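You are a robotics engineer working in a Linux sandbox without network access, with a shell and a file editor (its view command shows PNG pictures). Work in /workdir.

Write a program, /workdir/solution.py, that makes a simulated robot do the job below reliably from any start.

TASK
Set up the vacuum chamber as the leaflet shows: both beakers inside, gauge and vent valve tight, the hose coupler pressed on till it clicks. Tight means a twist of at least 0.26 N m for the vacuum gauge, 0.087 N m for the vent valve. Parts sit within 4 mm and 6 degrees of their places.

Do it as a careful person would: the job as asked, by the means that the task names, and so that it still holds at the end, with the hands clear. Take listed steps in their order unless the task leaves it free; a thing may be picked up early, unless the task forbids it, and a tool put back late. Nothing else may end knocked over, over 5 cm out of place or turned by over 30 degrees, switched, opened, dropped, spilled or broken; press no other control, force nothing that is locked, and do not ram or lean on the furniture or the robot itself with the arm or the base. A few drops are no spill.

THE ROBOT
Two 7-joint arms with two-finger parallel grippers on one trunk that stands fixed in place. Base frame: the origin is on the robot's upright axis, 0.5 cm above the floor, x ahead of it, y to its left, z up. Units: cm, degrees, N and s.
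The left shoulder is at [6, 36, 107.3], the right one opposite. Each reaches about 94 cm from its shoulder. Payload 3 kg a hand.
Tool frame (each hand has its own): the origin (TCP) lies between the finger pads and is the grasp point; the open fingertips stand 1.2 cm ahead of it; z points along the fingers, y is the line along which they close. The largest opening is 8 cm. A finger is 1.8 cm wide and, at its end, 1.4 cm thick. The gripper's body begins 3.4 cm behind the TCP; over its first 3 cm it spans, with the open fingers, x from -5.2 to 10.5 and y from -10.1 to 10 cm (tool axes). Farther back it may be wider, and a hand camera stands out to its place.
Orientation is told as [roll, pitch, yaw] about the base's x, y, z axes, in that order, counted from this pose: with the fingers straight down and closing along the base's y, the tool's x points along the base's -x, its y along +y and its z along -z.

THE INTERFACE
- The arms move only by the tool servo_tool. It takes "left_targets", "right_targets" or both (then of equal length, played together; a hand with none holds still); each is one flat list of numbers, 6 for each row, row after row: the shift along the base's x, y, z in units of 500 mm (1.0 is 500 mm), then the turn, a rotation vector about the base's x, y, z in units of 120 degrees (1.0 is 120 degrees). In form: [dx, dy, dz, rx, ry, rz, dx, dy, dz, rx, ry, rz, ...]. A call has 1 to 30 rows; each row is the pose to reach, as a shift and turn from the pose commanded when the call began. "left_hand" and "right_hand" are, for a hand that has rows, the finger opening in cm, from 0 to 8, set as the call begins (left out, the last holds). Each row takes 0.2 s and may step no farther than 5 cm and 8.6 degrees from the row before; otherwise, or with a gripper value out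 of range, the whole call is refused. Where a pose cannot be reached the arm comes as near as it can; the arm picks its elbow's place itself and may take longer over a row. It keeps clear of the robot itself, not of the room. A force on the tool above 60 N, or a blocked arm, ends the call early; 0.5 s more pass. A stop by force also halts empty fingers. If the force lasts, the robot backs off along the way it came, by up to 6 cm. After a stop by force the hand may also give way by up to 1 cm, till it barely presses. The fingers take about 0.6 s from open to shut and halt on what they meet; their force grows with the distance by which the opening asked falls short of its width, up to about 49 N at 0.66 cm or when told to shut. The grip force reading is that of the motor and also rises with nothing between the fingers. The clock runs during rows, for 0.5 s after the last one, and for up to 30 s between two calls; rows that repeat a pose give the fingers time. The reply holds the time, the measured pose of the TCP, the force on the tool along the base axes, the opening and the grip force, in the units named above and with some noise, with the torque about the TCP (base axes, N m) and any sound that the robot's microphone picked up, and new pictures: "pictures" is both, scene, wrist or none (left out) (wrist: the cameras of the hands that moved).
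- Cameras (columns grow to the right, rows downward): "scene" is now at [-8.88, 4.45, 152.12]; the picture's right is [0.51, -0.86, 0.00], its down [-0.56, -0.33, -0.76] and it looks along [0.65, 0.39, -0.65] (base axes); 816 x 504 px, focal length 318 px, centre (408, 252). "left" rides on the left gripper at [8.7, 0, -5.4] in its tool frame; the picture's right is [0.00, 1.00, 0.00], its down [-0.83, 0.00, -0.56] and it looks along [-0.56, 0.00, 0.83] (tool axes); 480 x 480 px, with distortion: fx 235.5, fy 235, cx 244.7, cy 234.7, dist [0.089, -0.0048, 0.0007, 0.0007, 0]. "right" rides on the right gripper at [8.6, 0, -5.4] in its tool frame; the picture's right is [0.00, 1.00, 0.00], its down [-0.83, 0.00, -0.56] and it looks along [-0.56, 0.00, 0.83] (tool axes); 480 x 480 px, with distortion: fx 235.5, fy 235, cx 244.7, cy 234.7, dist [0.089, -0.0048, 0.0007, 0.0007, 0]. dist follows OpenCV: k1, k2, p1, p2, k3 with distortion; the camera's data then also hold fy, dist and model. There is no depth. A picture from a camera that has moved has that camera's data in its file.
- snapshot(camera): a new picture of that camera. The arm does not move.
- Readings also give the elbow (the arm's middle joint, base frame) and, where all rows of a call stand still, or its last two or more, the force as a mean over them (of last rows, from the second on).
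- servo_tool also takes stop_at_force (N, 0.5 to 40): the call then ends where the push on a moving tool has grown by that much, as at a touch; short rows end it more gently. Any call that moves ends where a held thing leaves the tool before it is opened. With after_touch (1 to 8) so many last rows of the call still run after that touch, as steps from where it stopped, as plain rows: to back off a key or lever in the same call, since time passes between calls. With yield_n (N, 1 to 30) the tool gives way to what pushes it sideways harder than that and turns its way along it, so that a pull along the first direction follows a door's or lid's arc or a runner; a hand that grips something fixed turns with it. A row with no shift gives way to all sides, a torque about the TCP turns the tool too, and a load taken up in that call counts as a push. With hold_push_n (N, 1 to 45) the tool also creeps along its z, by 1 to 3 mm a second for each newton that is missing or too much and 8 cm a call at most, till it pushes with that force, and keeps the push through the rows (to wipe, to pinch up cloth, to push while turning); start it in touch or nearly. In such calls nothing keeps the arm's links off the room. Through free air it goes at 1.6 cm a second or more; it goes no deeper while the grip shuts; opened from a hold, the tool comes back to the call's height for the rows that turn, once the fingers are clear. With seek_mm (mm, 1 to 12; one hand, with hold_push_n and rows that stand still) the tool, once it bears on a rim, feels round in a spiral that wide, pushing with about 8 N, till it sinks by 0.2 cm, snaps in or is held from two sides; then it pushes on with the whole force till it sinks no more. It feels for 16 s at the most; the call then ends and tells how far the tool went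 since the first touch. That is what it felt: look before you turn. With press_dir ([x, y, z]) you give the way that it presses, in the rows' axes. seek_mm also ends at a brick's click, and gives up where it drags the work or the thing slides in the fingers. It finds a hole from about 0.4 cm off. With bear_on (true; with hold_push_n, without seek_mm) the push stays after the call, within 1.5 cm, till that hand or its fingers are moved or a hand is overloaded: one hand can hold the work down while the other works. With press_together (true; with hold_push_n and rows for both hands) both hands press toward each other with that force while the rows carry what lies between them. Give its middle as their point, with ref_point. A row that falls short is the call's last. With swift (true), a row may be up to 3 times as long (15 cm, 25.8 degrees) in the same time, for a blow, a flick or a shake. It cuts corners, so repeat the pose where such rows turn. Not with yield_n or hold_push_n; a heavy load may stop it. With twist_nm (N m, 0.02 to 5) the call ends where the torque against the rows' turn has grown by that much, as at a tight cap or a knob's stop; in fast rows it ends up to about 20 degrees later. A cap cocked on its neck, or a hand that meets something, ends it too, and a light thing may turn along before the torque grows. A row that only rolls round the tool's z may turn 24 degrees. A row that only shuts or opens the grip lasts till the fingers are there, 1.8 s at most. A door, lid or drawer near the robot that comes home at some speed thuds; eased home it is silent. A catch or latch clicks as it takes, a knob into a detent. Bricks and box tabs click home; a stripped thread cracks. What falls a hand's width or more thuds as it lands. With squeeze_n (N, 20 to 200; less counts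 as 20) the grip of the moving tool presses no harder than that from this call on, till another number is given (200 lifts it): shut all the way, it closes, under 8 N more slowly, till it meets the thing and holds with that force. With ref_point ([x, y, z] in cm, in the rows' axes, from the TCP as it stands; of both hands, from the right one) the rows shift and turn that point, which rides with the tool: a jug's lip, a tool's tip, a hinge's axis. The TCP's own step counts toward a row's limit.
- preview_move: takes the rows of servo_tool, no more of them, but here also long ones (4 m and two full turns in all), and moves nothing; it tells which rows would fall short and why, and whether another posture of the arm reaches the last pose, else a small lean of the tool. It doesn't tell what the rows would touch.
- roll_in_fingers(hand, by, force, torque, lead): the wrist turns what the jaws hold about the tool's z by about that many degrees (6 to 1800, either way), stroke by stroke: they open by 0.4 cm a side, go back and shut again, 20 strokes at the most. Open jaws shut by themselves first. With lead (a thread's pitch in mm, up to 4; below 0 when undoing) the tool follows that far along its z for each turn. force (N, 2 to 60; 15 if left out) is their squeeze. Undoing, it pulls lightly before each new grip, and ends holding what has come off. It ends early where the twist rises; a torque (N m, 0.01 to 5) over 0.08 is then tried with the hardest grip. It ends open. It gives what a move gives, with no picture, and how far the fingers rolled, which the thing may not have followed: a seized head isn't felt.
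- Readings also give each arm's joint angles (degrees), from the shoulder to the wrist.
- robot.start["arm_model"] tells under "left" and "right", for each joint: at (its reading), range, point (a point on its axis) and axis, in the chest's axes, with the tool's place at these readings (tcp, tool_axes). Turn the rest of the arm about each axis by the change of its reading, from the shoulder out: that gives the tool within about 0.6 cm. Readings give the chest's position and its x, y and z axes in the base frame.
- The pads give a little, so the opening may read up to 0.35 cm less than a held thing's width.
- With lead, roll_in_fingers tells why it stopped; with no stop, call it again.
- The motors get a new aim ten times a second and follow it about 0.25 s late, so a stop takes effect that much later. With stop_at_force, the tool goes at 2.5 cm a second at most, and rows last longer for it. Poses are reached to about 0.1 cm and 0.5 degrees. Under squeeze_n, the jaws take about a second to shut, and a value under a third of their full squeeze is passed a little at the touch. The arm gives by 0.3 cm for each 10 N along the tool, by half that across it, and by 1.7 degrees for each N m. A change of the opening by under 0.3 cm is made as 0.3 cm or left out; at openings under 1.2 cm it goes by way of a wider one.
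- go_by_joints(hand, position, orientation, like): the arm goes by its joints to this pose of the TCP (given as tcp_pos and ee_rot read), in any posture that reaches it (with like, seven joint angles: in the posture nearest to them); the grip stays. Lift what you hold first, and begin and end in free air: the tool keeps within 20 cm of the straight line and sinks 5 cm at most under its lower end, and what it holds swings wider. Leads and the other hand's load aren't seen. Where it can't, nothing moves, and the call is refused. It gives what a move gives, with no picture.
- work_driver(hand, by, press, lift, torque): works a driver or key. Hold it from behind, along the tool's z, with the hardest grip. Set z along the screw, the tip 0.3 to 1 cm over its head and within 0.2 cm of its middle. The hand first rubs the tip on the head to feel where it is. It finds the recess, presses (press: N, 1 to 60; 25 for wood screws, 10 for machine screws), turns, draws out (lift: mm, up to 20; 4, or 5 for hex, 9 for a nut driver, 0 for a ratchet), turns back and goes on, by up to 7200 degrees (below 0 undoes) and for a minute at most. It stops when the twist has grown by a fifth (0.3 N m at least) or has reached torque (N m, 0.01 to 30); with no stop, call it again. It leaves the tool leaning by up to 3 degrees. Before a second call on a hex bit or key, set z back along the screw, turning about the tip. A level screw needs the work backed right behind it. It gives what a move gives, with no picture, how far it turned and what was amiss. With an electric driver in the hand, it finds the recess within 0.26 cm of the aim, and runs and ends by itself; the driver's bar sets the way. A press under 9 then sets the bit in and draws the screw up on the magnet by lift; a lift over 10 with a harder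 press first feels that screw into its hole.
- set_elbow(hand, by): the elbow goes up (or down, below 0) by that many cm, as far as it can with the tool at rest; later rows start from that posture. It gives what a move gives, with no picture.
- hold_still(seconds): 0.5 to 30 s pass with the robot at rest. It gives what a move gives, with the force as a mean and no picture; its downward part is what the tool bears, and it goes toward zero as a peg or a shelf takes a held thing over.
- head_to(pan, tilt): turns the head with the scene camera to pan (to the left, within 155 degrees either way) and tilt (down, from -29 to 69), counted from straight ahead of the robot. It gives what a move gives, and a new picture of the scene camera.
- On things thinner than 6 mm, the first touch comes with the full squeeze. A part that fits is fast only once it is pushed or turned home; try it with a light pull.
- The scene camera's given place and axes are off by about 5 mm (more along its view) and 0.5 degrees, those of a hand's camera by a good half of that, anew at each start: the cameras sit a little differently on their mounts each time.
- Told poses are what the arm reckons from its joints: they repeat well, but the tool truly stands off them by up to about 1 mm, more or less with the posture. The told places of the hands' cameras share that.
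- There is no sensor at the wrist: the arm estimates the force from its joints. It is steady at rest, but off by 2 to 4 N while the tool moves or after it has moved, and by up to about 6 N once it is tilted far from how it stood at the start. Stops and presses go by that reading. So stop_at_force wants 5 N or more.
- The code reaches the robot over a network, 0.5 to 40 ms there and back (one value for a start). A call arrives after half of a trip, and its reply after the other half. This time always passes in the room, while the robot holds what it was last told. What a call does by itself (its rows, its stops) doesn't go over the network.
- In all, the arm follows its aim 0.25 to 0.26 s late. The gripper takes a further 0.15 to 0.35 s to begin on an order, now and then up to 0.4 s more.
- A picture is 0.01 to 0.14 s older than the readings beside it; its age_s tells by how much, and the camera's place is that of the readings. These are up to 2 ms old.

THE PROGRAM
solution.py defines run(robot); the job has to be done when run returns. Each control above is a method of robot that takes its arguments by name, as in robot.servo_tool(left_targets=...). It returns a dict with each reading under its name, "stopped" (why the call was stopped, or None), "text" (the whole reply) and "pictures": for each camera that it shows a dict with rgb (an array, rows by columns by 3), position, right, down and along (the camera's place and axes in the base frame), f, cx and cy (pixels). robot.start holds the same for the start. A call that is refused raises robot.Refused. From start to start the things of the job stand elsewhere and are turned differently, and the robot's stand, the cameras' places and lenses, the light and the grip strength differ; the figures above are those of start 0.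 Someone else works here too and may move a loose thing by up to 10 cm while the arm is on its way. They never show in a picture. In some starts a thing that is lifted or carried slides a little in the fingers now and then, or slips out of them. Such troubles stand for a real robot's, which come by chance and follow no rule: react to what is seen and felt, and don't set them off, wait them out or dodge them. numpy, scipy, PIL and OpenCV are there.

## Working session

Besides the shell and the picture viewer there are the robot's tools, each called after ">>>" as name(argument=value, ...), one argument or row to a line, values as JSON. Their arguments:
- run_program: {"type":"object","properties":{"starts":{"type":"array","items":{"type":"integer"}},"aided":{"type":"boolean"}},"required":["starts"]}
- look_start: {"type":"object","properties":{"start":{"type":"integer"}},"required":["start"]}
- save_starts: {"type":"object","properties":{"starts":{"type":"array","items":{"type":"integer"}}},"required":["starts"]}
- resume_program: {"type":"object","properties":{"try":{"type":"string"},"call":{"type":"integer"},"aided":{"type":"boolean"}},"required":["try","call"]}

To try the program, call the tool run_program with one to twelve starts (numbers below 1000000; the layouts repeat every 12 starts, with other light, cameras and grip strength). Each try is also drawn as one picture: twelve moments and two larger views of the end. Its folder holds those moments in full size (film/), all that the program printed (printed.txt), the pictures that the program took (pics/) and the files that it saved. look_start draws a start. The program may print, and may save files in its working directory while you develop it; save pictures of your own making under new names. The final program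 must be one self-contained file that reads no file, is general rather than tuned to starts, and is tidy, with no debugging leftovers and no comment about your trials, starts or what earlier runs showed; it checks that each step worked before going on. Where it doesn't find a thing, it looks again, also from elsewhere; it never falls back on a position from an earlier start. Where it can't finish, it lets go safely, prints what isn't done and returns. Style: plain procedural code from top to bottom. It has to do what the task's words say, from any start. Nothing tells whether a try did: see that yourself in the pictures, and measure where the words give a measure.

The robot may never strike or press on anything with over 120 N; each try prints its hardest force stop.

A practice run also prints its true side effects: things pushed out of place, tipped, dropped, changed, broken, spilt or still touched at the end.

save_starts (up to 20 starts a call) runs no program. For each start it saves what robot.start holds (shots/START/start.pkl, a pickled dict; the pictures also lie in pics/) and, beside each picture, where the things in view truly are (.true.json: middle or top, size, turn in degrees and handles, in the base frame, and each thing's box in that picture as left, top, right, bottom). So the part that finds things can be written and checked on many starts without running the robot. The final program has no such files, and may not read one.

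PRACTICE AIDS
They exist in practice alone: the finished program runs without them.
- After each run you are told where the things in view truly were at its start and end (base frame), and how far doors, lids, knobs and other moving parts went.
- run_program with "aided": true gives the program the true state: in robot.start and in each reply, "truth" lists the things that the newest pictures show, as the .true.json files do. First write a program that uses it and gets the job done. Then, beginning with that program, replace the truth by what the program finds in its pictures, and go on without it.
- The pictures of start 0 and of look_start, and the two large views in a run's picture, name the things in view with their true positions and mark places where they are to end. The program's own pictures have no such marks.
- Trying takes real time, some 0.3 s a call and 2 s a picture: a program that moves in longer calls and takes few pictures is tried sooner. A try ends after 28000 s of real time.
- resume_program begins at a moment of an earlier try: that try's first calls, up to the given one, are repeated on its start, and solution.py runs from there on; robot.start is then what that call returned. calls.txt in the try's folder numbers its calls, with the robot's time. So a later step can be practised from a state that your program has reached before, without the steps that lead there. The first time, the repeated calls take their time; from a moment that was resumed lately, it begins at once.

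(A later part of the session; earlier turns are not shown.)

```bash
cd /workdir/dev && cat sol/g_steps.py
```

```text
# ---------------------------------------------------------------- taking and setting down

FEELING = ((0, 0), (1, 0), (-1, 0), (0, 1), (0, -1), (2, 0), (-2, 0), (1, 1), (-1, -1), (1, -1), (-1, 1))


def take(plan, views):
    """Closes the fingers on a part, after a last look from just above it."""
    hand, name, parts = plan['hand'], plan['name'], world['parts']
    before = dict(parts[name])
    p, R = plan['grasp']
    use(hand)
    travel(hand, at_height(p, max(p[2] + 4, body(before)[:, 2].max() + 3)), R, plan['opening'])
    view, trial = picture(hand), dict(before)
    fit([trial], [view], TOUCH_UP, (10, 6, 4, 2))
    if trial['match'] < 0.33 or length(middle(trial) - middle(before)) > 0.5:
        raise Setback(f'the {name} has moved')
    refit(name, views + [view], TOUCH_UP)
    p, R = compose(pose_of(parts[name]), relative(pose_of(before), plan['grasp']))
    if correct(hand, at_height(p, max(p[2], plan['grasp'][0][2] - 0.05)), R, step=0.4, stop_at_force=10):
        raise Setback(f'the fingers met something beside the {name}')
    grip(hand, name, plan['width'])
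    world['load'] = name, relative(measured(hand), pose_of(parts[name]))


def grip(hand, name, width):
    stay(hand, 8, opening=0, squeeze_n=SQUEEZE.get(name.split()[-1], 200))
    if not max(width - 0.55, 0.1) < reading(hand, 'finger_gap') < width + 0.3:
        stay(hand, 4, opening=width + 1)
        raise Setback(f'the fingers did not close on the {name}')


def let_go(hand):
    world['load'] = None
    stay(hand, 5, opening=min(reading(hand, 'finger_gap') + 1.1, 8))
    shift(hand, 4 * Z, step=1.0)


def tool_for(p, R):
    """The tool's pose that gives the held part this pose."""
    return compose((p, R), relative(world['load'][1], (0 * Z, LEVEL)))


def touch_down(hand, p, R):
    """Lowers the held part over a place till it is borne. Gives how high it then stands over that place."""
    part = world['parts'][world['load'][0]]
    correct(hand, *tool_for(at_height(p, part['p'][2]), R), step=0.5)
    if part['p'][2] - p[2] < 2.5 or not shift(hand, (p[2] + 2 - part['p'][2]) * Z, step=0.5, stop_at_force=9):
        shift(hand, (p[2] - 0.9 - part['p'][2]) * Z, step=0.15, stop_at_force=7)
    if part['p'][2] - p[2] < 0.9:
        move(hand, at_height(world['aim'][hand][0], measured(hand)[0][2] - 0.25), step=0.2)
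    return part['p'][2] - p[2]


def insert(hand, p, R, tolerance, feel):
    """Lowers the held part into its seat, feeling around where it lands too high. Tells whether it is down."""
    across = unit(at_height(world['aim'][hand][1][:, 1], 0))
    places, heights = [p + feel * (a * np.cross(Z, across) + b * across) for a, b in FEELING], []
    for place in places:
        heights.append(touch_down(hand, place, R))
        if heights[-1] < tolerance:
            return True
        shift(hand, 1.2 * Z, step=0.5)
    return min(heights) < tolerance + 0.12 and touch_down(hand, places[np.argmin(heights)], R) < tolerance + 0.15


def carry(plan, base=None):
    """Carries the held part over its goal. Gives the goal, measured anew where it belongs to a base."""
    hand, name, parts = plan['hand'], plan['name'], world['parts']
    p, R = plan['goal']
    from_pot = at_height(middle(parts[name]) - parts['pot']['p'], 0)
    if name == 'lid' and 17 < length(from_pot) < 19.8:
        shift(hand, (19.8 - length(from_pot)) * unit(from_pot) + 2 * Z, step=0.5)
    shift(hand, 2 * Z, step=0.5)
    below = obstacles(name)
    below = below[apart(below, p) < footprint(parts[name]) + 1.5]
    hover = (max(below[:, 2].max(initial=0) - p[2], 0.5) + 2) * Z
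    if base:
        offset, (tool_p, tool_R) = relative(pose_of(parts[base]), (p, R)), plan['release']
        views = [look_from(hand, tool_p + beside(hand, tool_p, tool_R) + hover + 4 * Z, tool_R)]
        measure_load(views[0])
        if not refit(base, views):
            views = locate(base, hand)
        p = compose(pose_of(parts[base]), offset)[0]
    travel(hand, *tool_for(p + hover, R))
    view = picture(hand)
    measure_load(view)
    if base:
        if not refit(base, views + [view], TOUCH_UP):
            locate(base, hand)
            travel(hand, *tool_for(compose(pose_of(parts[base]), offset)[0] + hover, R))
        p = compose(pose_of(parts[base]), offset)[0]
    correct(hand, *tool_for(p + hover, R), step=0.5, turn=4)
    return p, R


def plan_rest(name, ways, away_from=None):
    """Plans to rest a part on a free place of the table from where it can be brought to its seat."""
    part = world['parts'][name]
    for rest in SHAPES[part['kind']]['rests'] if ways else []:
        plans = transfers(name, ways, resting_goals(part, rest, ways[0]['hand'], placing_hands(name), away_from))
        if plans:
            return plans
    return []


def set_down(plan):
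    hand, name = plan['hand'], plan['name']
    if touch_down(hand, *carry(plan)) > 2:
        world['hose'] = np.vstack([world['hose'], middle(world['parts'][name])])
        raise Setback(f'the {name} met something on the table')
    let_go(hand)
    world['parts'][name]['p'], world['parts'][name]['R'] = plan['goal']


def put_aside(name, views, away_from=None):
    """Moves a part to a free place of the table. Tells whether there was a way."""
    world['put aside'].append(dict(world['parts'][name]))
    plan = first_in_reach(plan_rest(name, picks(world['parts'][name]), away_from))
    if plan:
        take(plan, views)
        set_down(plan)
    return bool(plan)


def recover():
    """After a setback: sets down what the hand still holds, and raises the hand."""
    hand = world['hand']
    for _ in range(4):
        try:
            if world['load'] and world['load'][0] != 'pot':
                name, part = world['load'][0], world['parts'][world['load'][0]]
                ways = [dict(hand=hand, grasp=measured(hand), width=float(reading(hand, 'finger_gap')), cost=0)]
                as_it_is = part['R'], (part['p'][2] - body(part)[:, 2].min()) / world['scale']
                plans = plan_rest(name, ways) or transfers(name, ways, resting_goals(part, as_it_is, hand, HANDS))
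                if plans:
                    travel(hand, *tool_for(plans[0]['goal'][0] + 3 * Z, plans[0]['goal'][1]))
                shift(hand, (world['table'] - 1.5 - body(part)[:, 2].min()) * Z, step=0.3, stop_at_force=8)
            let_go(hand)
            return
        except Setback:
            continue


def attempts(step, *arguments, tries=10):
    """Repeats a step till it tells that its work is done."""
    reason = 'it did not come right'
    for _ in range(tries):
        try:
            if step(*arguments):
                return
        except Setback as setback:
            reason = str(setback)
            print('Trying again:', reason)
            recover()
    raise Unfinished(reason)


# ---------------------------------------------------------------- the steps of the job

JOB = ('carrier', 'first beaker', 'second beaker', 'gasket', 'lid', 'gauge', 'valve', 'coupler')
TIGHT = {'gauge': 0.26, 'valve': 0.087}
# For each kind of part: what it goes on, the places there, how high it may stand over them, the step of feeling.
SEATS = {
    'carrier': ('pot', [POT_FLOOR * Z], 0.4, 0.25),
    'beaker': ('carrier', [SOCKET_FLOOR * Z + side * SOCKET * X for side in (-1, 1)], 0.45, 0.2),
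    'gasket': ('pot', [(POT_RIM - GASKET_SKIRT) * Z], 0.3, 0.18),
    'lid': ('gasket', [GASKET_SKIRT * Z], 0.3, 0.2),
    'gauge': ('lid', [(BAR_TOP - 0.55) * Z], 0.18, 0.12),
    'valve': ('lid', [(BAR_TOP - 0.65) * Z - PORT_SPACING * X], 0.18, 0.12),
    'coupler': ('lid', [NIPPLE_FOOT * Z + PORT_SPACING * X], 0.6, 0.14),
}
# For these steps: the hands that have to reach the pot, and the pot_cost that is easy and that is bearable.
POT_REACH = {'carrier': (['left'], 7, 14), 'beaker': (['left'], 4, 5), 'gasket': (HANDS, 2, 6)}


def free_seats(name):
    parts, kind = world['parts'], world['parts'][name]['kind']
    base, offsets = SEATS[kind][:2]
    seats = [parts[base]['p'] + world['scale'] * parts[base]['R'] @ offset for offset in offsets]
    twins = [parts[other]['p'] for other in world['installed'] if parts[other]['kind'] == kind and other != name]
    return [seat for seat in seats if all(apart(seat, twin) > 3 for twin in twins)]


def seat_goals(name):
    """The lid's bar goes in line with the beakers, its nipple to the right; the coupler's barb faces the pump."""
    parts, kind = world['parts'], world['parts'][name]['kind']
    if kind == 'carrier':
        spins = [(-90, 0), (90, 0)]
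    elif kind == 'lid':
        spins = [(wrap(bearing(parts['first beaker']['p'] - parts['second beaker']['p']) + 90, 180) - 90, 0)]
    elif kind == 'coupler':
        spins = [(world['barb'] - 90 + turn, abs(turn + 20) / 60) for turn in range(-75, 31, 15)]
    else:
        spins = [(spin, 0) for spin in ALL_ROUND]
    return [(seat, rot(spin * Z), cost) for seat in free_seats(name) for spin, cost in spins]


def plans_to_seat(name):
    return transfers(name, [pick for pick in picks(world['parts'][name]) if pick['good']], seat_goals(name))


def seated(name):
    part = world['parts'][name]
    sideways, above = min((apart(part['p'], seat), part['p'][2] - seat[2]) for seat in free_seats(name))
    if name == 'coupler':
        return world['clicked'] and sideways < 0.8
    lean = 10 if name in TIGHT else 5 if part['kind'] == 'beaker' else 2
    return sideways < (0.35 if name in ('lid', *TIGHT) else 0.5) and -0.8 < above < 0.35 and angle_between(part['R'][:, 2], Z) < lean


def placing_hands(name):
    """The hands that are best placed to set the part into its seat."""
    points, lean = obstacles(name), 45 * (name in TIGHT)
    p = free_seats(name)[0] + UPRIGHT_GRIPS[world['parts'][name]['kind']][0] * Z
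    costs = {hand: min(spot_cost(hand, p, tool_axes(yaw, lean), 4, points) for yaw in ALL_ROUND) for hand in HANDS}
    return [hand for hand in HANDS if costs[hand] <= min(costs.values()) + 1]


def loose_parts():
    return [name for name in JOB[:-1] if name not in world['installed']]


def slide_pot():
    """Draws the pot by its rim over the table, with what stands in it."""
    parts, riders = world['parts'], world['installed']
    views = locate('pot', nearer_hand(parts['pot']['p']))
    check_neighbours('pot', views)
    ways, goals = picks(parts['pot']), pot_goals()
    for pick in ways if goals else []:
        lever = np.cross(pick['grasp'][0] - parts['pot']['p'], unit(goals[0][0] - parts['pot']['p']))[2]
        pick['cost'] += abs(lever) / 2
    plan = first_in_reach(transfers('pot', ways, goals))
    if not plan:
        raise Setback('there is no way to slide the pot')
    take(plan, views)
    start = parts['pot']['p']
    try:
        if shift(plan['hand'], at_height(plan['goal'][0] - start, 0.1), step=0.5, stop_at_force=30):
            raise Setback('the pot met something')
    finally:
        parts['pot']['p'], parts['pot']['R'] = at_height(parts['pot']['p'], start[2]), LEVEL
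        for name in riders:
            parts[name]['p'] = parts[name]['p'] + parts['pot']['p'] - start
    let_go(plan['hand'])
    measure_contents(locate('pot', plan['hand']))


def measure_contents(views):
    """Finds the carrier and the beakers again in a pot that has moved and turned."""
    parts = world['parts']
    inside = {name: relative(pose_of(parts['carrier']), pose_of(parts[name])) for name in world['installed']}
    if inside:
        parts['carrier']['p'] = at_height(parts['pot']['p'], parts['carrier']['p'][2])
    for name, pose in inside.items():
        parts[name]['p'], parts[name]['R'] = compose(pose_of(parts['carrier']), pose)
        refit(name, views)


def pot_near(hands, easy, bearable):
    """Tells whether the pot is within the hands' reach. If not, slides it nearer or clears its way."""
    parts = world['parts']

    def attainable(*left_out):
        goals = pot_goals(*left_out)
        return goals[0][0] if goals else parts['pot']['p']

    now, best = pot_cost(parts['pot']['p'], hands), pot_cost(attainable(), hands)
    if now <= easy or now <= min(bearable, best + 2):
        return True
    name = min(loose_parts(), key=lambda name: pot_cost(attainable(name), hands) + footprint(parts[name]) / 4)
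    if best > bearable and pot_cost(attainable(name), hands) < best - 1:
        way = (attainable(name) * 2 + parts['pot']['p']) / 3
        if put_aside(name, locate(name, nearer_hand(parts[name]['p'])), way):
            return False
    if best < now - 2:
        slide_pot()
    return best >= now - 2


def make_room(name):
    """Moves the neighbour aside that most keeps the fingers from a part."""
    parts = world['parts']
    freed = {other: len(picks(parts[name], other)) for other in loose_parts()}
    other = max(freed, key=freed.get)
    if freed[other] <= freed.get(name, 0) or not put_aside(other, locate(other, nearer_hand(parts[other]['p'])), parts[name]['p']):
        raise Setback(f'there is no way to take the {name}')


def press_home(hand):
    """Pushes the coupler straight down, ever harder, till it clicks."""
    free = reading(hand, 'ft_force') * (1, 1, 0)
    for _ in range(24):
        force = reading(hand, 'ft_force')
        if world['clicked'] or force[2] > 51:
            break
        shift(hand, 0.008 * (force - free) * (1, 1, 0) - (0.4 if force[2] < 35 else 0.15) * Z, step=0.15)
    move(hand, *measured(hand), step=0.4)


def place_part(name):
    """One round of bringing a part to its place. Tells whether it is there."""
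    parts, kind = world['parts'], world['parts'][name]['kind']
    base, _, tolerance, feel = SEATS[kind]
    if kind == 'lid' and not on_pot(name) and not seated('gasket'):
        world['installed'].pop()
        attempts(place_part, 'gasket')
        world['installed'].append('gasket')
    if kind in POT_REACH and not on_pot(name) and not pot_near(*POT_REACH[kind]):
        return False
    likely = plans_to_seat(name) or picks(parts[name])
    views = locate(name, likely[0]['hand'] if likely else nearer_hand(parts[name]['p']))
    if seated(name):
        return True
    check_neighbours(name, views)
    plan = first_in_reach(plans_to_seat(name))
    if not plan or (kind == 'lid' and not seated('gasket')):
        if not put_aside(name, views):
            make_room(name)
        return False
    take(plan, views)
    hand, goal = plan['hand'], carry(plan, base)
    if kind == 'lid' and not seated('gasket'):
        raise Setback('the gasket has left its seat')
    if not insert(hand, *goal, tolerance, feel):
        raise Setback(f'the {name} did not go into its place')
    if kind == 'coupler':
        press_home(hand)
    let_go(hand)
    views = locate(name, hand)
    if kind != 'gasket':
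        refit(base, views, ANY_POSE if kind == 'lid' else ON_SUPPORT)
    return seated(name)


def twist_tight(hand, needed):
    """Turns on in small steps. Tells whether the twist, read against the relaxed wrist, is well over what is needed."""
    p = world['aim'][hand][0]
    for _ in range(5):
        move(hand, p, rot(-2 * Z) @ measured(hand)[1], turn=1.1)
        loaded = reading(hand, 'ft_torque')[2]
        move(hand, p, measured(hand)[1])
        twist = loaded - reading(hand, 'ft_torque')[2]
        if not needed + 0.1 < twist < needed + 0.28:
            break
    return twist > needed + 0.1


def bear_down(hand, p, depth):
    """Aims that far under p and eases the push to the side that comes with it."""
    before = reading(hand, 'ft_force')
    move(hand, at_height(world['aim'][hand][0], p[2] - depth), measured(hand)[1], step=0.3)
    if depth > 0.5:
        shift(hand, 0.012 * at_height(reading(hand, 'ft_force') - before, 0))


def turn_fitting(hand, name, p, yaw, end):
    """One stroke with the fitting in the fingers. Gives the yaw that was reached and whether the fitting is tight.

    Near the thread's end the stroke is slow, and the gauge is borne down on so that the lid does not turn along.
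    """
    slow = world['turned'][name] + yaw - end > 950
    for _ in range(12):
        bear_down(hand, p, 1.0 if slow and name == 'gauge' else 0.12)
        pace, before = 1.5 if slow else 5, reading(hand, 'ft_torque')[2]
        goal = tool_axes(max(end, yaw - min(101, 28 * pace)))
        stopped, tight = move(hand, world['aim'][hand][0], goal, turn=pace, twist_nm=0.35), False
        if stopped or reading(hand, 'ft_torque')[2] - before > 0.3:
            bear_down(hand, p, 1.0 if name == 'gauge' else 0.6)
            slow, tight = True, twist_tight(hand, TIGHT[name])
        yaw += wrap(bearing(-measured(hand)[1][:, 0]) - yaw)
        if tight or yaw < end + 2:
            break
    return yaw, tight


def screw_in(name):
    """Screws the fitting that stands in its port tight, stroke by stroke. Tells whether it is."""
    parts = world['parts']
    hand = nearer_hand(parts[name]['p'])
    refit('lid', locate(name, hand))
    if not seated(name):
        return False
    part = parts[name]
    height, width = world['scale'] * np.array(UPRIGHT_GRIPS[name][:2])
    p = at_height(free_seats(name)[0], part['p'][2] + height)
    centre = middle_yaw(hand, p)
    if name == 'gauge':
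        end, opening = centre - 90, 6.4
    else:
        end, opening = centre - 50 + wrap(bearing(parts['lid']['R'][:, 0]) - centre, 180), width + 0.8
    for count in range(10 if name == 'gauge' else 17):
        start = end + (20 + (bearing(part['R'][:, 0]) - end - 20) % 180 if name == 'gauge' else 100)
        if count:
            move(hand, p, tool_axes(start))
        else:
            travel(hand, p + 4 * Z, tool_axes(start), opening)
            if move(hand, p, step=0.4, stop_at_force=10):
                raise Setback(f'the fingers met something beside the {name}')
        grip(hand, name, width)
        if count == 0 or name == 'gauge':
            p = at_height((p + measured(hand)[0]) / 2, p[2])
        yaw, tight = turn_fitting(hand, name, p, start, end)
        world['turned'][name] += start - yaw
        p = p - (start - yaw) / 360 * 0.11 * Z
        part.update(p=p - height * Z, R=rot(yaw * Z))
        move(hand, p, measured(hand)[1], step=0.3)
        stay(hand, 5, opening=opening)
        if tight:
            break
    shift(hand, 4 * Z, step=1.0)
    refit('lid', locate(name, hand))
    return tight and seated(name)


def fit_fitting(name):
    """One round of setting a fitting into its port and screwing it tight. Tells whether it is."""
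    if apart(world['parts'][name]['p'], free_seats(name)[0]) > 1.5:
        world['turned'][name] = 0
    return (world['turned'][name] or place_part(name)) and screw_in(name)


def run(robot):
    world.update(robot=robot, reply=robot.start, parts={}, installed=[], turned={}, clicked=False, load=None,
                 hand='left', table=74.0, scale=1.0, grey={}, mount={hand: np.zeros(6) for hand in HANDS},
                 hose=np.empty((0, 3)))
    world['aim'], world['put aside'] = {hand: measured(hand) for hand in HANDS}, []
    try:
        explore()
        world['barb'] = bearing(world['parts']['coupler']['R'][:, 1])
        for name in JOB:
            attempts(fit_fitting if name in TIGHT else place_part, name)
            world['installed'].append(name)
        print('The chamber is set up.')
    except (Unfinished, Setback) as trouble:
        print(f'Stopped: {trouble}. Not done:', ', '.join(name for name in JOB if name not in world['installed']))
        recover()
    for hand in HANDS:
        try:
            park(hand)
        except Setback as trouble:
            print(f'The {hand} hand is not back at its side: {trouble}.')
```

```bash
cd /workdir/dev && cat sol/a_head.py sol/d_arms.py sol/z_debug.py
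```

```text
"""Sets up the vacuum chamber in the leaflet's order: carrier, beakers, gasket, lid, gauge, valve, coupler.

Parts are found in the hand cameras' pictures by their colours and measured by fitting their outlines.
Lengths are in cm, angles in degrees; a pose is a position p and a rotation matrix R in the base frame.
"""
import cv2
import numpy as np
from scipy.spatial import cKDTree
from scipy.spatial.transform import Rotation

X, Y, Z = np.eye(3)
LEVEL = np.eye(3)
HANDS = ('left', 'right')
SIDE = {'left': 1, 'right': -1}

# What is known of the robot and the room; run() fills it.
world = {}


class Setback(Exception):
    """An attempt went wrong; the step can be tried again."""


class Unfinished(Exception):
    """A step of the job could not be done."""


# ---------------------------------------------------------------- geometry

def rot(vector):
    return Rotation.from_rotvec(vector, degrees=True).as_matrix()


def rotvec(R):
    return Rotation.from_matrix(R).as_rotvec(degrees=True)


def length(vectors):
    return np.linalg.norm(vectors, axis=-1)


def unit(vector):
    return vector / max(length(vector), 1e-9)


def heading(angle):
    return np.array([np.cos(np.radians(angle)), np.sin(np.radians(angle)), 0.0])


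def bearing(vector):
    return np.degrees(np.arctan2(vector[1], vector[0]))


def wrap(angle, period=360.0):
    return (angle + period / 2) % period - period / 2


def angle_between(a, b):
    return np.degrees(np.arccos(np.clip(unit(a) @ unit(b), -1, 1)))


def apart(a, b):
    """Distance as seen from above."""
    return length((a - b)[..., :2])


def at_height(p, z):
    return np.array([p[0], p[1], z])


def compose(a, b):
    """Pose b, given in the frame of pose a, in the frame that a is given in."""
    return a[0] + a[1] @ b[0], a[1] @ b[1]


def relative(a, b):
    """Pose b in the frame of pose a."""
    return (b[0] - a[0]) @ a[1], a[1].T @ b[1]


def circle(centre, radius, count, frame=LEVEL):
    angles = (np.arange(count) + 0.5) * 2 * np.pi / count
    return np.asarray(centre, float) + radius * np.stack([np.cos(angles), np.sin(angles)], 1) @ frame[:, :2].T


# ---------------------------------------------------------------- moving the arms

DOWN = np.diag([-1.0, 1.0, -1.0])
SHOULDER = {hand: np.array([6, 36 * SIDE[hand], 107.3]) for hand in HANDS}
YAW_RANGE = 152


def tool_axes(yaw, lean=0.0):
    """The camera looks toward `yaw`; the fingers lean the same way by `lean` and close level."""
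    return rot(lean * heading(yaw - 90)) @ rot(yaw * Z) @ DOWN


def middle_yaw(hand, p):
    """The yaw at which the last joint is in the middle of its range."""
    return bearing(p - SHOULDER[hand]) - 45 * SIDE[hand]


def swing_and_yaw(hand, p, R):
    swing = angle_between(R[:, 2], -Z) * heading(bearing(R[:, 2]) - 90)
    centre = middle_yaw(hand, p)
    return swing, centre + wrap(bearing(-(rot(-swing) @ R)[:, 0]) - centre)


def between(hand, start, end, step=4.5, turn=7.5):
    """The poses of a straight move that turns the way the last joint allows."""
    (swing0, yaw0), (swing1, yaw1) = swing_and_yaw(hand, *start), swing_and_yaw(hand, *end)
    count = int(max(length(end[0] - start[0]) / step, (length(swing1 - swing0) + abs(yaw1 - yaw0)) / turn)) + 1
    return [(start[0] + t * (end[0] - start[0]), rot(swing0 + t * (swing1 - swing0)) @ tool_axes(yaw0 + t * (yaw1 - yaw0)))
            for t in np.arange(1, count + 1) / count]


def reading(hand, name):
    return np.array(world['reply'][f'{hand}_{name}'], float)


def measured(hand):
    return reading(hand, 'tcp_pos'), Rotation.from_euler('xyz', reading(hand, 'ee_rot'), degrees=True).as_matrix() @ DOWN


def rows_for(hand, poses):
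    """The rows for servo_tool; their turn runs on smoothly past half a circle."""
    (p0, R0), rows, turn = world['aim'][hand], [], 0 * Z
    for p, R in poses:
        short = rotvec(R @ R0.T)
        turn = min(short, short - 360 * unit(short), key=lambda vector, last=turn: length(vector - last))
        rows += [*(p - p0) / 50, *turn / 120]
    return [float(value) for value in rows]


def play(hand, poses, opening=None, **options):
    """One call of servo_tool. Tells whether a touch or twist that was asked for ended it."""
    start = world['aim'][hand]
    if opening is not None:
        options[hand + '_hand'] = float(opening)
    reply = world['reply'] = world['robot'].servo_tool(**{hand + '_targets': rows_for(hand, poses)}, **options)
    stopped, (p, R) = reply['stopped'] or '', measured(hand)
    fell_short = 'out of reach' in reply['text']
    if 'lies on the row' in stopped:
        way = unit(poses[-1][0] - start[0])
        world['aim'][hand] = start[0] + (p - start[0]) @ way * way, poses[-1][1]
    else:
        world['aim'][hand] = (p, R) if stopped or fell_short else poses[-1]
    if world['load']:
        name, hold = world['load']
        world['parts'][name]['p'], world['parts'][name]['R'] = compose((p, R), hold)
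        world['clicked'] |= name == 'coupler' and any(sound in reply['text'] for sound in ('snap', 'click'))
        if 'left the tool' in stopped or (name != 'pot' and reading(hand, 'finger_gap') < 0.4):
            world['load'] = None
            world['parts'][name]['p'][2] -= body(world['parts'][name])[:, 2].min() - world['table']
            raise Setback(f'the {name} slipped out of the fingers')
    if stopped and 'asked' not in stopped:
        raise Setback(stopped)
    if fell_short and not stopped and (length(p - poses[-1][0]) > 1.5 or length(rotvec(R @ poses[-1][1].T)) > 5):
        raise Setback('a pose was out of reach')
    return bool(stopped)


def move(hand, p, R=None, step=4.5, turn=7.5, **options):
    poses = between(hand, world['aim'][hand], (p, world['aim'][hand][1] if R is None else R), step, turn)
    count = min(30, int(150 / turn))
    return any(play(hand, poses[i:i + count], **options) for i in range(0, len(poses), count))


def shift(hand, by, **options):
    return move(hand, world['aim'][hand][0] + by, **options)


def stay(hand, rows=2, **options):
    play(hand, [world['aim'][hand]] * rows, **options)


def correct(hand, p, R, **options):
    """Shifts the aim so that the tool, sagging as it does now, comes to a nearby pose."""
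    (aim_p, aim_R), (now_p, now_R) = world['aim'][hand], measured(hand)
    return move(hand, aim_p + p - now_p, R @ now_R.T @ aim_R, **options)


def picture(hand):
    stay(hand, pictures='wrist')
    return make_view(world['reply']['pictures'][hand], hand, *measured(hand), float(reading(hand, 'finger_gap')))


def hand_boxes(gap):
    """Fingers, palm, camera and wrist as boxes in the tool frame: their low and high corners."""
    fingers = [sorted([(-width, side * gap / 2, back), (width, side * (gap / 2 + thick), front)], key=lambda c: c[1])
               for side in (-1, 1) for width, thick, back, front in ((0.9, 1.45, -1, 1.2), (1.1, 2.0, -2.2, -1), (1.2, 2.6, -3.4, -2.2))]
    boxes = np.array(fingers + [[(-3, -10.2, -10), (3, 10.2, -3.4)], [(0, -2.6, -9), (10.5, 2.6, -3.6)], [(-5.2, -5.2, -24), (5.2, 5.2, -5)]])
    return boxes.min(1), boxes.max(1)


def hand_corners(gap=8.0):
    low, high = hand_boxes(gap)
    return np.concatenate([np.where([i & 1, i & 2, i & 4], high, low) for i in range(8)])


def obstacles(*left_out):
    """Points of everything on the table but the named parts."""
    points = [body(part) for name, part in world['parts'].items() if name not in left_out]
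    return np.concatenate(points + ([] if 'coupler' in left_out else [world['hose']]))


def route(hand, start, end, load=None):
    """The corners of a way that rises, passes over everything and comes down. load: a name and its hold."""
    points = hand_corners()
    if load:
        p, R = load[1]
        points = np.concatenate([points, body(dict(world['parts'][load[0]], p=p, R=R))])
    hang = max(-(points @ R[2]).min() for _, R in [start] + between(hand, start, end, 100, 20))
    top = obstacles(*(load or ())[:1])[:, 2].max(initial=world['table'] + 12)
    height = max(top + 3 + hang, min(start[0][2], end[0][2]))
    return [(at_height(start[0], max(height, start[0][2])), start[1]), (at_height(end[0], max(height, end[0][2])), end[1]), end]


def travel(hand, p, R, opening=None):
    rise, across, _ = route(hand, world['aim'][hand], (p, R), world['load'])
    poses = between(hand, world['aim'][hand], rise, 2.5) + between(hand, rise, across, 3.5 if world['load'] else 4.5)
    for i in range(0, len(poses), 20):
        play(hand, poses[i:i + 20], opening)
    if across[0][2] - p[2] > 0.05 and move(hand, p, R, step=1.0, stop_at_force=15):
        raise Setback('the hand met something on its way down')


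def twisted(hand):
    return np.abs(reading(hand, 'joint angles')[[2, 4]]).max() > 50


def park(hand):
    """Takes the hand to its side of the robot, with the arm in its plain posture."""
    p = SHOULDER[hand] + (34, 12 * SIDE[hand], 4)
    if apart(world['aim'][hand][0], p) < 1:
        return
    travel(hand, p, tool_axes(0))
    if twisted(hand):
        plain = [-19 * SIDE[hand], -25, 0, 143, 0, 60, -19 * SIDE[hand]]
        try:
            world['reply'] = world['robot'].go_by_joints(hand=hand, position=list(p), orientation=[0, 0, 0], like=plain)
        except world['robot'].Refused:
            return
        world['aim'][hand] = measured(hand)


def use(hand):
    """Gives the table to one hand."""
    park(HANDS[1 - HANDS.index(hand)])
    world['hand'] = hand
    if abs(reading(hand, 'joint angles')[2]) > 70:
        park(hand)




# ======== development only
import pickle, traceback, sys, time as _time
np.set_printoptions(precision=2, suppress=True, linewidth=200)
_D = dict(views=[], calls=0, truth={}, depth=0, snaps=[])
_NAMES={'vacuum pot':'pot','cup carrier':'carrier','silicone beaker':'beaker','rim gasket':'gasket','chamber lid':'lid','vacuum gauge':'gauge','vent valve':'valve','hose coupler':'coupler','fittings holder':'holder'}
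_CEN={'pot':5.25,'carrier':4.5,'beaker':4,'gasket':.8,'lid':3,'gauge':3.65,'valve':2.4,'coupler':2,'holder':1.8}
_LOG=[]
_LIMIT=2200
class _TimeUp(Exception): pass
def _log(*a):
    with open('log.txt','a') as f: f.write('%4d %5.0f '%(_D['calls'],world['reply']['time'])+' '*_D['depth']+' '.join(str(x) for x in a)+'\n')
def _err(name):
    part=world['parts'][name]; c=part['p']+part['R']@(_CEN[part['kind']]*Z+(.6*Y if part['kind']=='coupler' else 0))
    ts=_D['truth'].get(part['kind'])
    s='%s c%s y%d t%.1f m%d'%(name,c,bearing(part['R'][:,0]),angle_between(part['R'][:,2],Z),100*part.get('match',0))
    if ts:
        t=min(ts,key=lambda t:length(t['centre']-c)); s+=' | err %s y%s t%s'%(c-t['centre'],t['yaw'],t['tilt'])
    return s
class _Robot:
    def __init__(s,r): s.r=r; s.start=r.start; s.Refused=r.Refused
    def __getattr__(s,n):
        def f(**k):
            if world['reply']['time']-s.start['time']>_LIMIT or _time.time()-_D['t0']>_LIMIT*2.4: raise _TimeUp()
            r=getattr(s.r,n)(**k); _D['calls']+=n!='preview_move'
            new={}
            for t in r.get('truth') or []:
                if t['name'] in _NAMES: new.setdefault(_NAMES[t['name']],[]).append(t)
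            _D['truth'].update(new)
            if n=='preview_move':
                if 'fall short' in r['text']: _log('PREVIEW',r['text'][:130])
            else:
                h=k.get('hand') or ('left' if 'left_targets' in k else 'right')
                if n!='servo_tool': _log(n,world['reply'][h+'_joint angles'],'->',r[h+'_joint angles'])
                with open('trace.txt','a') as f: f.write('%d %.1f (%d) %s n%d %s p%s r%s F%s T%s g%s %s J%s\n'%(_D['calls'],r['time'],_time.time()-_D['t0'],h[0],len(k.get(h+'_targets',[]))//6,{a:(round(b,2) if isinstance(b,float) else b) for a,b in k.items() if 'targets' not in a} or '',r[h+'_tcp_pos'],r[h+'_ee_rot'],r[h+'_ft_force'],r[h+'_ft_torque'],r[h+'_finger_gap'],(r['stopped'] or '')[:18],[int(j) for j in r[h+'_joint angles']]))
                extra=[l[:110] for l in r['text'].split('\n') if l.startswith('heard') or 'out of reach' in l]
                if r['stopped'] or extra: _log('!',(r['stopped'] or '')[:70],extra or '',r[h+'_tcp_pos'],'F',r[h+'_ft_force'],'Tz',r[h+'_ft_torque'][2])
            return r
        return f
def _wrap(n,after=None,before=None):
    g=globals(); f=g[n]
    def w(*a,**k):
        if before: _log(n,before(*a,**k))
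        _D['depth']+=1
        try: r=f(*a,**k)
        except (Setback,Unfinished) as e:
            _log(n,'RAISED',e); raise
        finally: _D['depth']-=1
        if after: _log(n,'->',after(r,*a,**k))
        return r
    g[n]=w
def _plan(p):
    if not p: return None
    f=lambda q:'%s yaw %d lean %d'%(q[0],swing_and_yaw(p['hand'],*q)[1],angle_between(q[1][:,2],-Z))
    return '%s %s w%.1f o%.1f %s => %s cost %.1f/%.1f'%(p['hand'],p['name'],p['width'],p['opening'],f(p['grasp']),f(p['release']),p['cost'],p['total'])
def _keep(v,hand):
    d={k:x for k,x in v.items() if k not in('image','free','rgb','contrast','held')}; d['png']=cv2.imencode('.png',v['rgb'],[cv2.IMWRITE_PNG_COMPRESSION,3])[1]; d['call']=_D['calls']; d['truth']=world['reply'].get('truth')
    d['world']=pickle.dumps({k:x for k,x in world.items() if k not in('robot','reply')}); _D['views'].append(d); v['index']=len(_D['views'])-1
    return v
_picture=picture
def picture(hand): return _keep(_picture(hand),hand)
_wrap('explore',lambda r:'T %.2f scale %.3f '%(world['table'],world['scale'])+''.join('\n      '+_err(n) for n in world['parts']))
_wrap('first_in_reach',lambda r,plans:'%s of %d'%(_plan(r),len(plans)))
_wrap('refit',lambda r,n,views,*a:'%s v%s %s'%(r,[v.get('index') for v in views],_err(n)))
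_wrap('search',lambda r,n,*a:'%s %s'%(r,_err(n)))
_wrap('measure_load',lambda r,v:'v%s hold %s %s '%(v['index'],world['load'][1][0],rotvec(world['load'][1][1]))+_err(world['load'][0]))
_wrap('take',lambda r,p,v:'gap %s hold %s %s'%(reading(p['hand'],'finger_gap'),world['load'][1][0],rotvec(world['load'][1][1])))
_wrap('touch_down',lambda r,h,p,*a:'%.2f off %s F %s '%(r,(world['parts'][world['load'][0]]['p']-p)[:2],reading(h,'ft_force')))
_wrap('insert',lambda r,h,p,*a:'%s off %s '%(r,world['parts'][world['load'][0]]['p']-p)+_err(world['load'][0]))
_wrap('twist_tight',lambda r,h,t:r)
_wrap('turn_fitting',lambda r,h,n,p,yaw,*a:'%s by %d to %d'%(r[1],yaw-r[0],world['turned'][n]+yaw-r[0]))
_wrap('seated',lambda r,n:'%s %s'%(r,[world['parts'][n]['p']-s for s in free_seats(n)]))
_wrap('press_home',lambda r,h:world['clicked'])
for _n in ('place_part','screw_in','slide_pot','put_aside','pot_near','make_room'): _wrap(_n,lambda r,*a,**k:r,lambda *a,**k:a[0] if a else '')
_wrap('recover',None,lambda:world['load'] and world['load'][0])
_run=run
def run(robot):
    t0=_time.process_time(); _D['t0']=_time.time()
    try: _run(_Robot(robot))
    except Exception: _log(traceback.format_exc()); print(traceback.format_exc()[-200:])
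    [pickle.dump(_D['views'][i:i+60],open('views%d.pkl'%(i//60),'wb')) for i in range(0,len(_D['views']),60)]
    print('cpu %.0f s, real %.0f s, %d pictures'%(_time.process_time()-t0,_time.time()-_D['t0'],len(_D['views'])))
```

```bash
cd /workdir/dev && cat sol/e_plan.py sol/f_look.py
```

```text
# ---------------------------------------------------------------- choosing grasps and places

ALL_ROUND = np.arange(0, 360, 15)

# Where the fingers take a part: height on its axis, width, yaws against its x axis, distance of a wall from the axis.
UPRIGHT_GRIPS = {
    'pot': (9.0, 0.45, ALL_ROUND, 8.42),
    'carrier': (8.3, 1.8, ALL_ROUND, 0),
    'beaker': (7.2, 5.15, ALL_ROUND, 0),
    'gasket': (1.45, 1.5, ALL_ROUND, 8.55),
    'lid': (3.2, 2.4, (0, 180), 0),
    'gauge': (6.0, 2.2, (0, 180), 0),
    'valve': (4.4, 3.0, ALL_ROUND, 0),
    'coupler': (3.4, 2.1, (70, 90, 110, 250, 270, 290), 0),
}
# For a part on its side: height on its axis, width, yaws against that axis, whether it can be stood up from this grip.
LYING_GRIPS = {
    'beaker': [(6.6, 5.05, (0, 180), True), (4.2, 4.65, (0, 180), False), (1.5, 4.2, (0, 180), False)],
    'gauge': [(4.8, 5.0, (0, 180), True), (4.8, 5.0, (-45, -22, 22, 45, 135, 158, 202, 225), False),
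              (1.4, 1.7, (0, 180), False)],
    'valve': [(4.0, 3.0, (0, 180), True), (2.4, 4.8, (90, 270), False), (1.6, 1.5, (0, 180), False)],
    'coupler': [(1.3, 2.1, (0, 180), True)],
}
SQUEEZE = {'carrier': 40, 'beaker': 25, 'gasket': 40}


def nearer_hand(p):
    return min(HANDS, key=lambda hand: apart(p, SHOULDER[hand]))


def wrist_of(hand, p, R):
    """With the elbow up: the wrist's centre, its distance from the shoulder, its bend and its roll."""
    upper, fore, tool = 32.66, 39.28, R[:, 2]
    flange = p - 20.7 * tool
    forearm = heading(bearing(flange - SHOULDER[hand]))
    for _ in range(4):
        wrist = flange - 8.8 * unit(forearm - forearm @ tool * tool)
        stretch, out = length(wrist - SHOULDER[hand]), unit(wrist - SHOULDER[hand])
        up = unit(Z - out[2] * out)
        slope = np.arccos(np.clip((fore ** 2 + stretch ** 2 - upper ** 2) / (2 * fore * stretch), -1, 1)) + np.radians(12.1)
        forearm, under = np.cos(slope) * out - np.sin(slope) * up, -np.sin(slope) * out - np.cos(slope) * up
    return wrist, stretch, angle_between(forearm, tool), angle_between(tool - tool @ forearm * forearm, under)


def posture_cost(hand, p, R):
    """0 for an easy pose, more near the arm's limits, infinite beyond them."""
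    _, stretch, bend, roll = wrist_of(hand, p, R)
    twist = abs(swing_and_yaw(hand, p, R)[1] - middle_yaw(hand, p))
    if stretch > 71.2 or bend < 12 or roll > 125 or twist > YAW_RANGE:
        return np.inf
    return max(stretch - 67, 0) / 3 + max(30 - bend, 0) / 10 + max(roll - 80, 0) / 30 + (twist / YAW_RANGE) ** 4


def clearance(hand, p, R, gap, points):
    """The least distance of the hand and the wrist from the points and the table."""
    low, high = hand_boxes(gap)
    wrist = wrist_of(hand, p, R)[0]
    local = (points[length(points - p) < 24] - p) @ R
    outside = length(np.maximum(np.maximum(low - local[:, None], local[:, None] - high), 0))
    above = (p + hand_corners(gap) @ R.T)[:, 2] - world['table']
    fingertips = hand_corners(gap)[:, 2] > -1.1
    return min(outside.min(initial=9), length(points - wrist).min() - 7.5, wrist[2] - world['table'] - 8,
               above[~fingertips].min(), 9 if above.min() > 0.1 else 0)


def spot_cost(hand, p, R, gap, points):
    """How awkward it is to come down on a pose from above."""
    cost = max(posture_cost(hand, p, R), posture_cost(hand, at_height(p, max(p[2] + 8, points[:, 2].max() + 8)), R))
    if np.isinf(cost):
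        return cost
    room = clearance(hand, p, R, gap, points)
    corners = p + hand_corners(gap) @ R.T
    beyond = max(corners[:, 0].max() - 92, 0) + max(corners[:, 1].max() - world['edge'][:, 1].max(), 0)
    return np.inf if room < 0.15 else cost + 0.8 / room + beyond / 2


def upright(part):
    return abs(part['R'][2, 2]) > 0.7


def grasps(part):
    """The tool poses that take a part, as (p, R, width, lean, good for placing)."""
    scale, axis, floor, spots = world['scale'], part['R'][:, 2], body(part)[:, 2].min(), []
    if upright(part):
        leans = (0, -12, 12, -22, 22, -35, 35) if axis[2] > 0 else (-45, 45)
        height, width, yaws, wall = UPRIGHT_GRIPS[part['kind']]
        for yaw in bearing(part['R'][:, 0]) + np.array(yaws):
            for side in (-1, 1) if wall else (0,):
                spots.append((height * axis + side * wall * unit(np.cross(axis, heading(yaw))), yaw, width, True))
    else:
        leans = (0, -20, 20, -35, -45, -52, -60)
        for height, width, yaws, good in LYING_GRIPS.get(part['kind'], []):
            spots += [(height * axis, bearing(axis) + yaw, width, good) for yaw in yaws]
    for offset, yaw, width, good in spots:
        p = part['p'] + scale * offset
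        for lean in leans:
            lowest = floor + 0.25 + 1.2 * np.cos(np.radians(lean)) + 0.9 * np.sin(np.radians(abs(lean)))
            yield at_height(p, max(p[2], lowest)), tool_axes(yaw, lean), scale * width, lean, good


def picks(part, *left_out):
    """The ways to take a part, cheapest first."""
    points, found = obstacles(part['name'], *left_out), []
    for p, R, width, lean, good in grasps(part):
        for hand in HANDS:
            openings = (min(width + 2.2, 8), width + 1.0)
            cost, opening = min((spot_cost(hand, p, R, gap, points) + 1 / (gap - width), gap) for gap in openings)
            if np.isfinite(cost):
                found.append(dict(hand=hand, grasp=(p, R), width=width, opening=opening, good=good,
                                  cost=cost + abs(lean) / (15 if upright(part) else 60) + (not good)))
    return sorted(found, key=lambda pick: pick['cost'])


def in_reach(hand, poses):
    rows = []
    for start, end in zip([world['aim'][hand]] + poses, poses):
        rows += between(hand, start, end, 30, 60)
    try:
        return 'fall short' not in world['robot'].preview_move(**{hand + '_targets': rows_for(hand, rows[:30])})['text']
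    except world['robot'].Refused:
        return False


def transfers(name, ways, goals):
    """The cheapest plans to bring a part, taken in one of these ways, to one of the goals (p, R, cost)."""
    part, points, plans = world['parts'][name], obstacles(name), []
    for pick in ways:
        hold, options = relative(pose_of(part), pick['grasp']), []
        bound = plans[11]['total'] if len(plans) > 11 else np.inf
        for p, R, extra in goals:
            release = compose((p, R), hold)
            total = pick['cost'] + extra + length(rotvec(R @ part['R'].T)) / 360
            if total < bound and release[1][2, 2] < -0.55:
                total += spot_cost(pick['hand'], *release, pick['width'] + 1.0, points)
                if total < bound:
                    bound, options = total, [dict(pick, name=name, goal=(p, R), release=release, total=total)]
        plans = sorted(plans + options, key=lambda plan: plan['total'])
    return plans[:12]


def first_in_reach(plans):
    """The first plan that the arm can follow from where it is."""
    for plan in plans:
        hand, grasp = plan['hand'], plan['grasp']
        load = plan['name'], relative(grasp, pose_of(world['parts'][plan['name']]))
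        carry = [plan['release']] if plan['name'] == 'pot' else route(hand, grasp, plan['release'], load)
        if in_reach(hand, route(hand, world['aim'][hand], grasp)[1:] + carry):
            return plan
    return None


def footprint(part):
    points = body(part)
    return apart(points, points.mean(0)).max()


def table_spots(part, spacing, *left_out):
    """Places on the table, with the room that the part would have there, and a tree of what is in the way."""
    others = cKDTree(obstacles(part['name'], *left_out)[:, :2])
    x, y = np.meshgrid(np.arange(50, 88 - footprint(part), spacing), np.arange(-60, 66, spacing))
    places = np.stack([x.ravel(), y.ravel(), np.full(x.size, world['table'])], 1)
    room = np.minimum(others.query(places[:, :2])[0], [inside_table(p) - 1 for p in places]) - footprint(part)
    return places[room > 1], room[room > 1], others


def resting_goals(part, rest, hand, next_hands, away_from=None):
    """Free places on the table where one hand can rest the part and one of the next hands can easily take it."""
    places, room, _ = table_spots(part, 2.0)
    reach = np.min([apart(places, SHOULDER[other]) for other in next_hands], 0)
    costs = 6 / np.minimum(room, 12) + np.maximum(reach - 66, 0) / 4 + apart(places, part['p']) / 60
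    costs += np.maximum(apart(places, SHOULDER[hand]) - 76, 0)
    if away_from is not None:
        costs += np.maximum(26 - apart(places, away_from), 0)
    goals, points = [], obstacles(part['name'])
    for _ in range(min(4, len(places))):
        i = np.argmin(costs)
        for yaw in ALL_ROUND[::2]:
            trial = dict(part, p=0 * Z, R=rot(yaw * Z) @ rest[0])
            trial['p'] = at_height(places[i] - middle(trial), world['table'] + rest[1] * world['scale'])
            again = [spot_cost(other, p, R, width + 2, points) for p, R, width, lean, good in grasps(trial)
                     for other in next_hands if lean == -45 and good and R[:, 2] @ trial['R'][:, 2] < 0]
            kink = abs(wrap(bearing(trial['R'][:, 1]) - world['barb'])) / 30 * (part['kind'] == 'coupler')
            tried = any(length(middle(trial) - middle(old)) < 5 and length(rotvec(trial['R'] @ old['R'].T)) < 20
                        for old in world['put aside'] if old['name'] == part['name'])
            goals.append((trial['p'], trial['R'], costs[i] + 2 * min(again, default=0) + kink + 10 * tried))
        costs[apart(places, places[i]) < 8] += 10
    return [goal for goal in goals if np.isfinite(goal[2])]


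def pot_cost(places, hands=HANDS):
    """How awkward places are for these arms, which have to reach the pot from above."""
    left, right = (apart(places, SHOULDER[hand]) for hand in HANDS)
    return np.maximum(left - 73, 0) + ('right' in hands) * np.maximum(right - 75, 0) / 3


def pot_goals(*left_out):
    """The best places to which the pot could be slid in a straight line, were the named parts not there."""
    pot = world['parts']['pot']
    places, room, others = table_spots(pot, 1.0, *world['installed'], *left_out)
    costs = pot_cost(places) + 3 / np.minimum(room - 1, 5) + apart(places, pot['p']) / 20
    least = min(others.query(pot['p'][:2])[0], footprint(pot) + 0.8)
    for share in np.linspace(0.15, 0.9, 12):
        costs[others.query((pot['p'] + share * (places - pot['p']))[:, :2])[0] < least] = np.inf
    order = [i for i in np.argsort(costs)[:12] if np.isfinite(costs[i]) and pot_cost(places[i]) < pot_cost(pot['p']) - 1]
    return [(at_height(places[i], pot['p'][2]), pot['R'], costs[i]) for i in order]


# ---------------------------------------------------------------- looking

LARGE = ('gasket', 'carrier', 'pot', 'holder', 'lid')
SMALL = ('first beaker', 'second beaker', 'coupler', 'gauge', 'valve')
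FOUND = 0.45
# For the left hand, mirrored for the right: x, y from the middle of its half, distance, yaw, lean.
SURVEY = ((70, 26, 42, 20, -18), (72, 0, 34, 0, 15), (66, -4, 30, 75, -5), (70, 4, 42, 0, -18),
          (66, -4, 30, -85, -5), (68, -2, 32, -160, -30), (70, -18, 42, -20, -18))


def look_along(hand, target, distance, yaw, lean):
    """A picture with the target in its middle; from nearer the shoulder where the arm needs that."""
    R = tool_axes(yaw, lean)
    p = target - R @ (np.array([8.7, 0, -5.4]) + distance * np.array([-0.56, 0, 0.83]))
    return look_from(hand, p, R)


def look_from(hand, p, R):
    p = at_height(p, route(hand, (p, R), (p, R), world['load'])[1][0][2])
    nearer = p - np.arange(50)[:, None] * heading(bearing(p - SHOULDER[hand]))
    p = next((q for q in nearer if wrist_of(hand, q, R)[1] <= 70), nearer[-1])
    travel(hand, p, R, None if world['load'] else 8)
    return picture(hand)


def survey(aside=0.0):
    """Pictures of the whole table from both hands."""
    views = []
    for hand in HANDS:
        use(hand)
        for x, y, distance, yaw, lean in SURVEY:
            target = np.array([x + aside / 2, 7 + SIDE[hand] * (25 + y + aside), world['table']])
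            views.append(look_along(hand, target, distance, SIDE[hand] * yaw, lean))
    return views


def rests_of(name):
    """How the named part can sit at present."""
    if name in world['installed']:
        return [(LEVEL, (world['parts'][name]['p'][2] - world['table']) / world['scale'])]
    return SHAPES[name.split()[-1]]['rests'] + [ON_HOLDER] * (name == 'coupler')


def explore():
    """Finds all parts and the table, and calibrates the hand cameras on them."""
    parts, views = world['parts'], []
    for aside in (0, 7, -7):
        views += survey(aside)
        for hand in HANDS:
            world['grey'][hand] = np.median([finger_grey(view) for view in views if view['hand'] == hand], (0, 1))
        for names, slack in ((LARGE[:2], ANY_HEIGHT), (LARGE[2:], NEAR_SUPPORT), (SMALL, NEAR_SUPPORT)):
            for name in names:
                found = parts.get(name) or find(name, views, TABLE_AREA, rests_of(name), slack)
                parts.update({name: found} if found else {})
            if parts:
                fit(list(parts.values()), views, ANY_HEIGHT, calibrate=True)
                world['table'] = np.median([parts[name]['p'][2] for name in LARGE if name in parts] or world['table'])
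        for name in list(parts):
            parts[name] = find(name, views, TABLE_AREA, rests_of(name))
            if not parts[name] or parts[name]['match'] < FOUND:
                del parts[name]
        missing = [name for name in LARGE + SMALL if name not in parts]
        if not missing:
            map_table(views)
            trace_hose(views)
            return
    raise Unfinished('not found: ' + ', '.join(missing))


def look_at(hand, part, higher=0.0):
    """Two pictures of a part from above. What the hand holds stays level and is kept to one side."""
    p = at_height(middle(part), body(part)[:, 2].max() + 9 + footprint(part) + higher)
    if world['load']:
        R = world['aim'][hand][1]
        return [look_from(hand, p + beside(hand, p, R) + step * X, R) for step in (-4, 4)]
    use(hand)
    out, now = bearing(p - SHOULDER[hand]), swing_and_yaw(hand, *world['aim'][hand])[1]
    turn = 55 if apart(p, SHOULDER[hand]) < 82 else 30
    yaws = sorted((out - turn, out + turn), key=lambda yaw: abs(yaw - now))
    return [look_from(hand, p, tool_axes(yaw, -higher)) for yaw in yaws]


def beside(hand, p, R):
    """The step to the side that takes the held part out of the camera's view of what is under it."""
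    side = R[:, 1] if R[:, 1] @ (SHOULDER[hand] - p) > 0 else -R[:, 1]
    return (2 + 1.1 * footprint(world['parts'][world['load'][0]])) * unit(at_height(side, 0))


def refit(name, views, slack=ON_SUPPORT):
    """Measures a part that should be about where it was. Tells whether it is."""
    trial = best_fit(world['parts'][name], views, slack)
    if trial['match'] > FOUND:
        world['parts'][name] = trial
    return trial['match'] > FOUND


def around(p, radius):
    return np.array([p[:2] - radius, p[:2] + radius])


def search(name, views, area, least=FOUND + 0.05):
    """Seeks a part in the pictures. The pot and what is installed in it move together."""
    parts, stack = world['parts'], ['pot'] + world['installed']
    found = find(name, views, area, rests_of(name))
    if not found or found['match'] < least:
        return False
    moved = at_height(found['p'] - parts[name]['p'], 0)
    for other in stack if name in stack else []:
        parts[other]['p'] = parts[other]['p'] + moved
    parts[name] = found
    return True


def on_pot(name):
    return name != 'pot' and apart(middle(world['parts'][name]), world['parts']['pot']['p']) < 9


def locate(name, hand):
    """Measures a part from close by; where it has gone, seeks it nearby and then all over the table."""
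    parts = world['parts']
    for _ in range(4):
        views = look_at(hand, parts[name])
        near = around(middle(parts[name]), 20)
        if refit(name, views, ANY_POSE if on_pot(name) else ON_SUPPORT):
            if parts[name]['match'] < 0.75 and not on_pot(name):
                search(name, views, around(middle(parts[name]), 9), parts[name]['match'] + 0.06)
            return views
        if not (search(name, views, near) or search(name, views + look_at(hand, parts[name], 16), near)):
            if world['load']:
                raise Setback(f'the {name} is not where it was')
            if not (search(name, survey(), TABLE_AREA) or search(name, survey(7), TABLE_AREA, FOUND)):
                break
        if not world['load'] and apart(parts[name]['p'], SHOULDER[hand]) > 85:
            hand = nearer_hand(parts[name]['p'])
    raise Unfinished(f'the {name} was not found')


def check_neighbours(name, views):
    """Notices loose parts beside the named one that no longer stand where they did."""
    parts = world['parts']
    covered = world['installed'] + ['pot'] * ('gasket' in world['installed'])
    for other in sorted(set(parts) - {name, *covered}):
        centre = middle(parts[other])
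        if apart(centre, middle(parts[name])) < 16 + footprint(parts[other]) and len(best_views(views, centre)) > 1:
            if best_fit(parts[other], views, ON_SUPPORT)['match'] < FOUND:
                search(other, views, around(centre, 13), FOUND + 0.15)


def measure_load(view):
    """Finds whether the part has slid or tipped in the fingers. The larger a change, the clearer it has to show."""
    name, tool = world['load'][0], (view['p'], view['R'])
    part, best, best_merit = world['parts'][name], None, -1
    guesses = [(0, 0 * Z, FIRM, 0)] + [(0, swing * Z, SWUNG, 0.01) for swing in (-3, 0, 3) if name == 'gasket']
    guesses += [(drop, 0 * Z, SLID, 0.03) for drop in (0, 0.5, 1, 1.6)]
    guesses += [(drop, pitch * Y, TIPPED, 0.1) for drop in (0, 0.6, 1.3) for pitch in (0, -8, 8, -20, 20)]
    for drop, turned, slack, doubt in guesses:
        if best_merit < 0.9 - doubt:
            turn = rot(tool[1] @ turned)
            trial = dict(part, p=tool[0] + turn @ (part['p'] - tool[0]) - drop * Z, R=turn @ part['R'])
            fit([trial], [view], slack, (12, 8, 5, 3, 2) if doubt else (4, 3, 2), tool)
            p, R = relative(tool, compose(pose_of(trial), relative(pose_of(part), tool)))
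            merit = trial['match'] - doubt - 0.08 * length(p) - 0.004 * length(rotvec(R))
            if merit > best_merit:
                best, best_merit = trial, merit
    if best['match'] < 0.3:
        raise Setback(f'the {name} does not sit in the fingers as it should')
    world['parts'][name], view['held'][name] = best, dict(best)
    world['load'] = name, relative(tool, pose_of(best))
```

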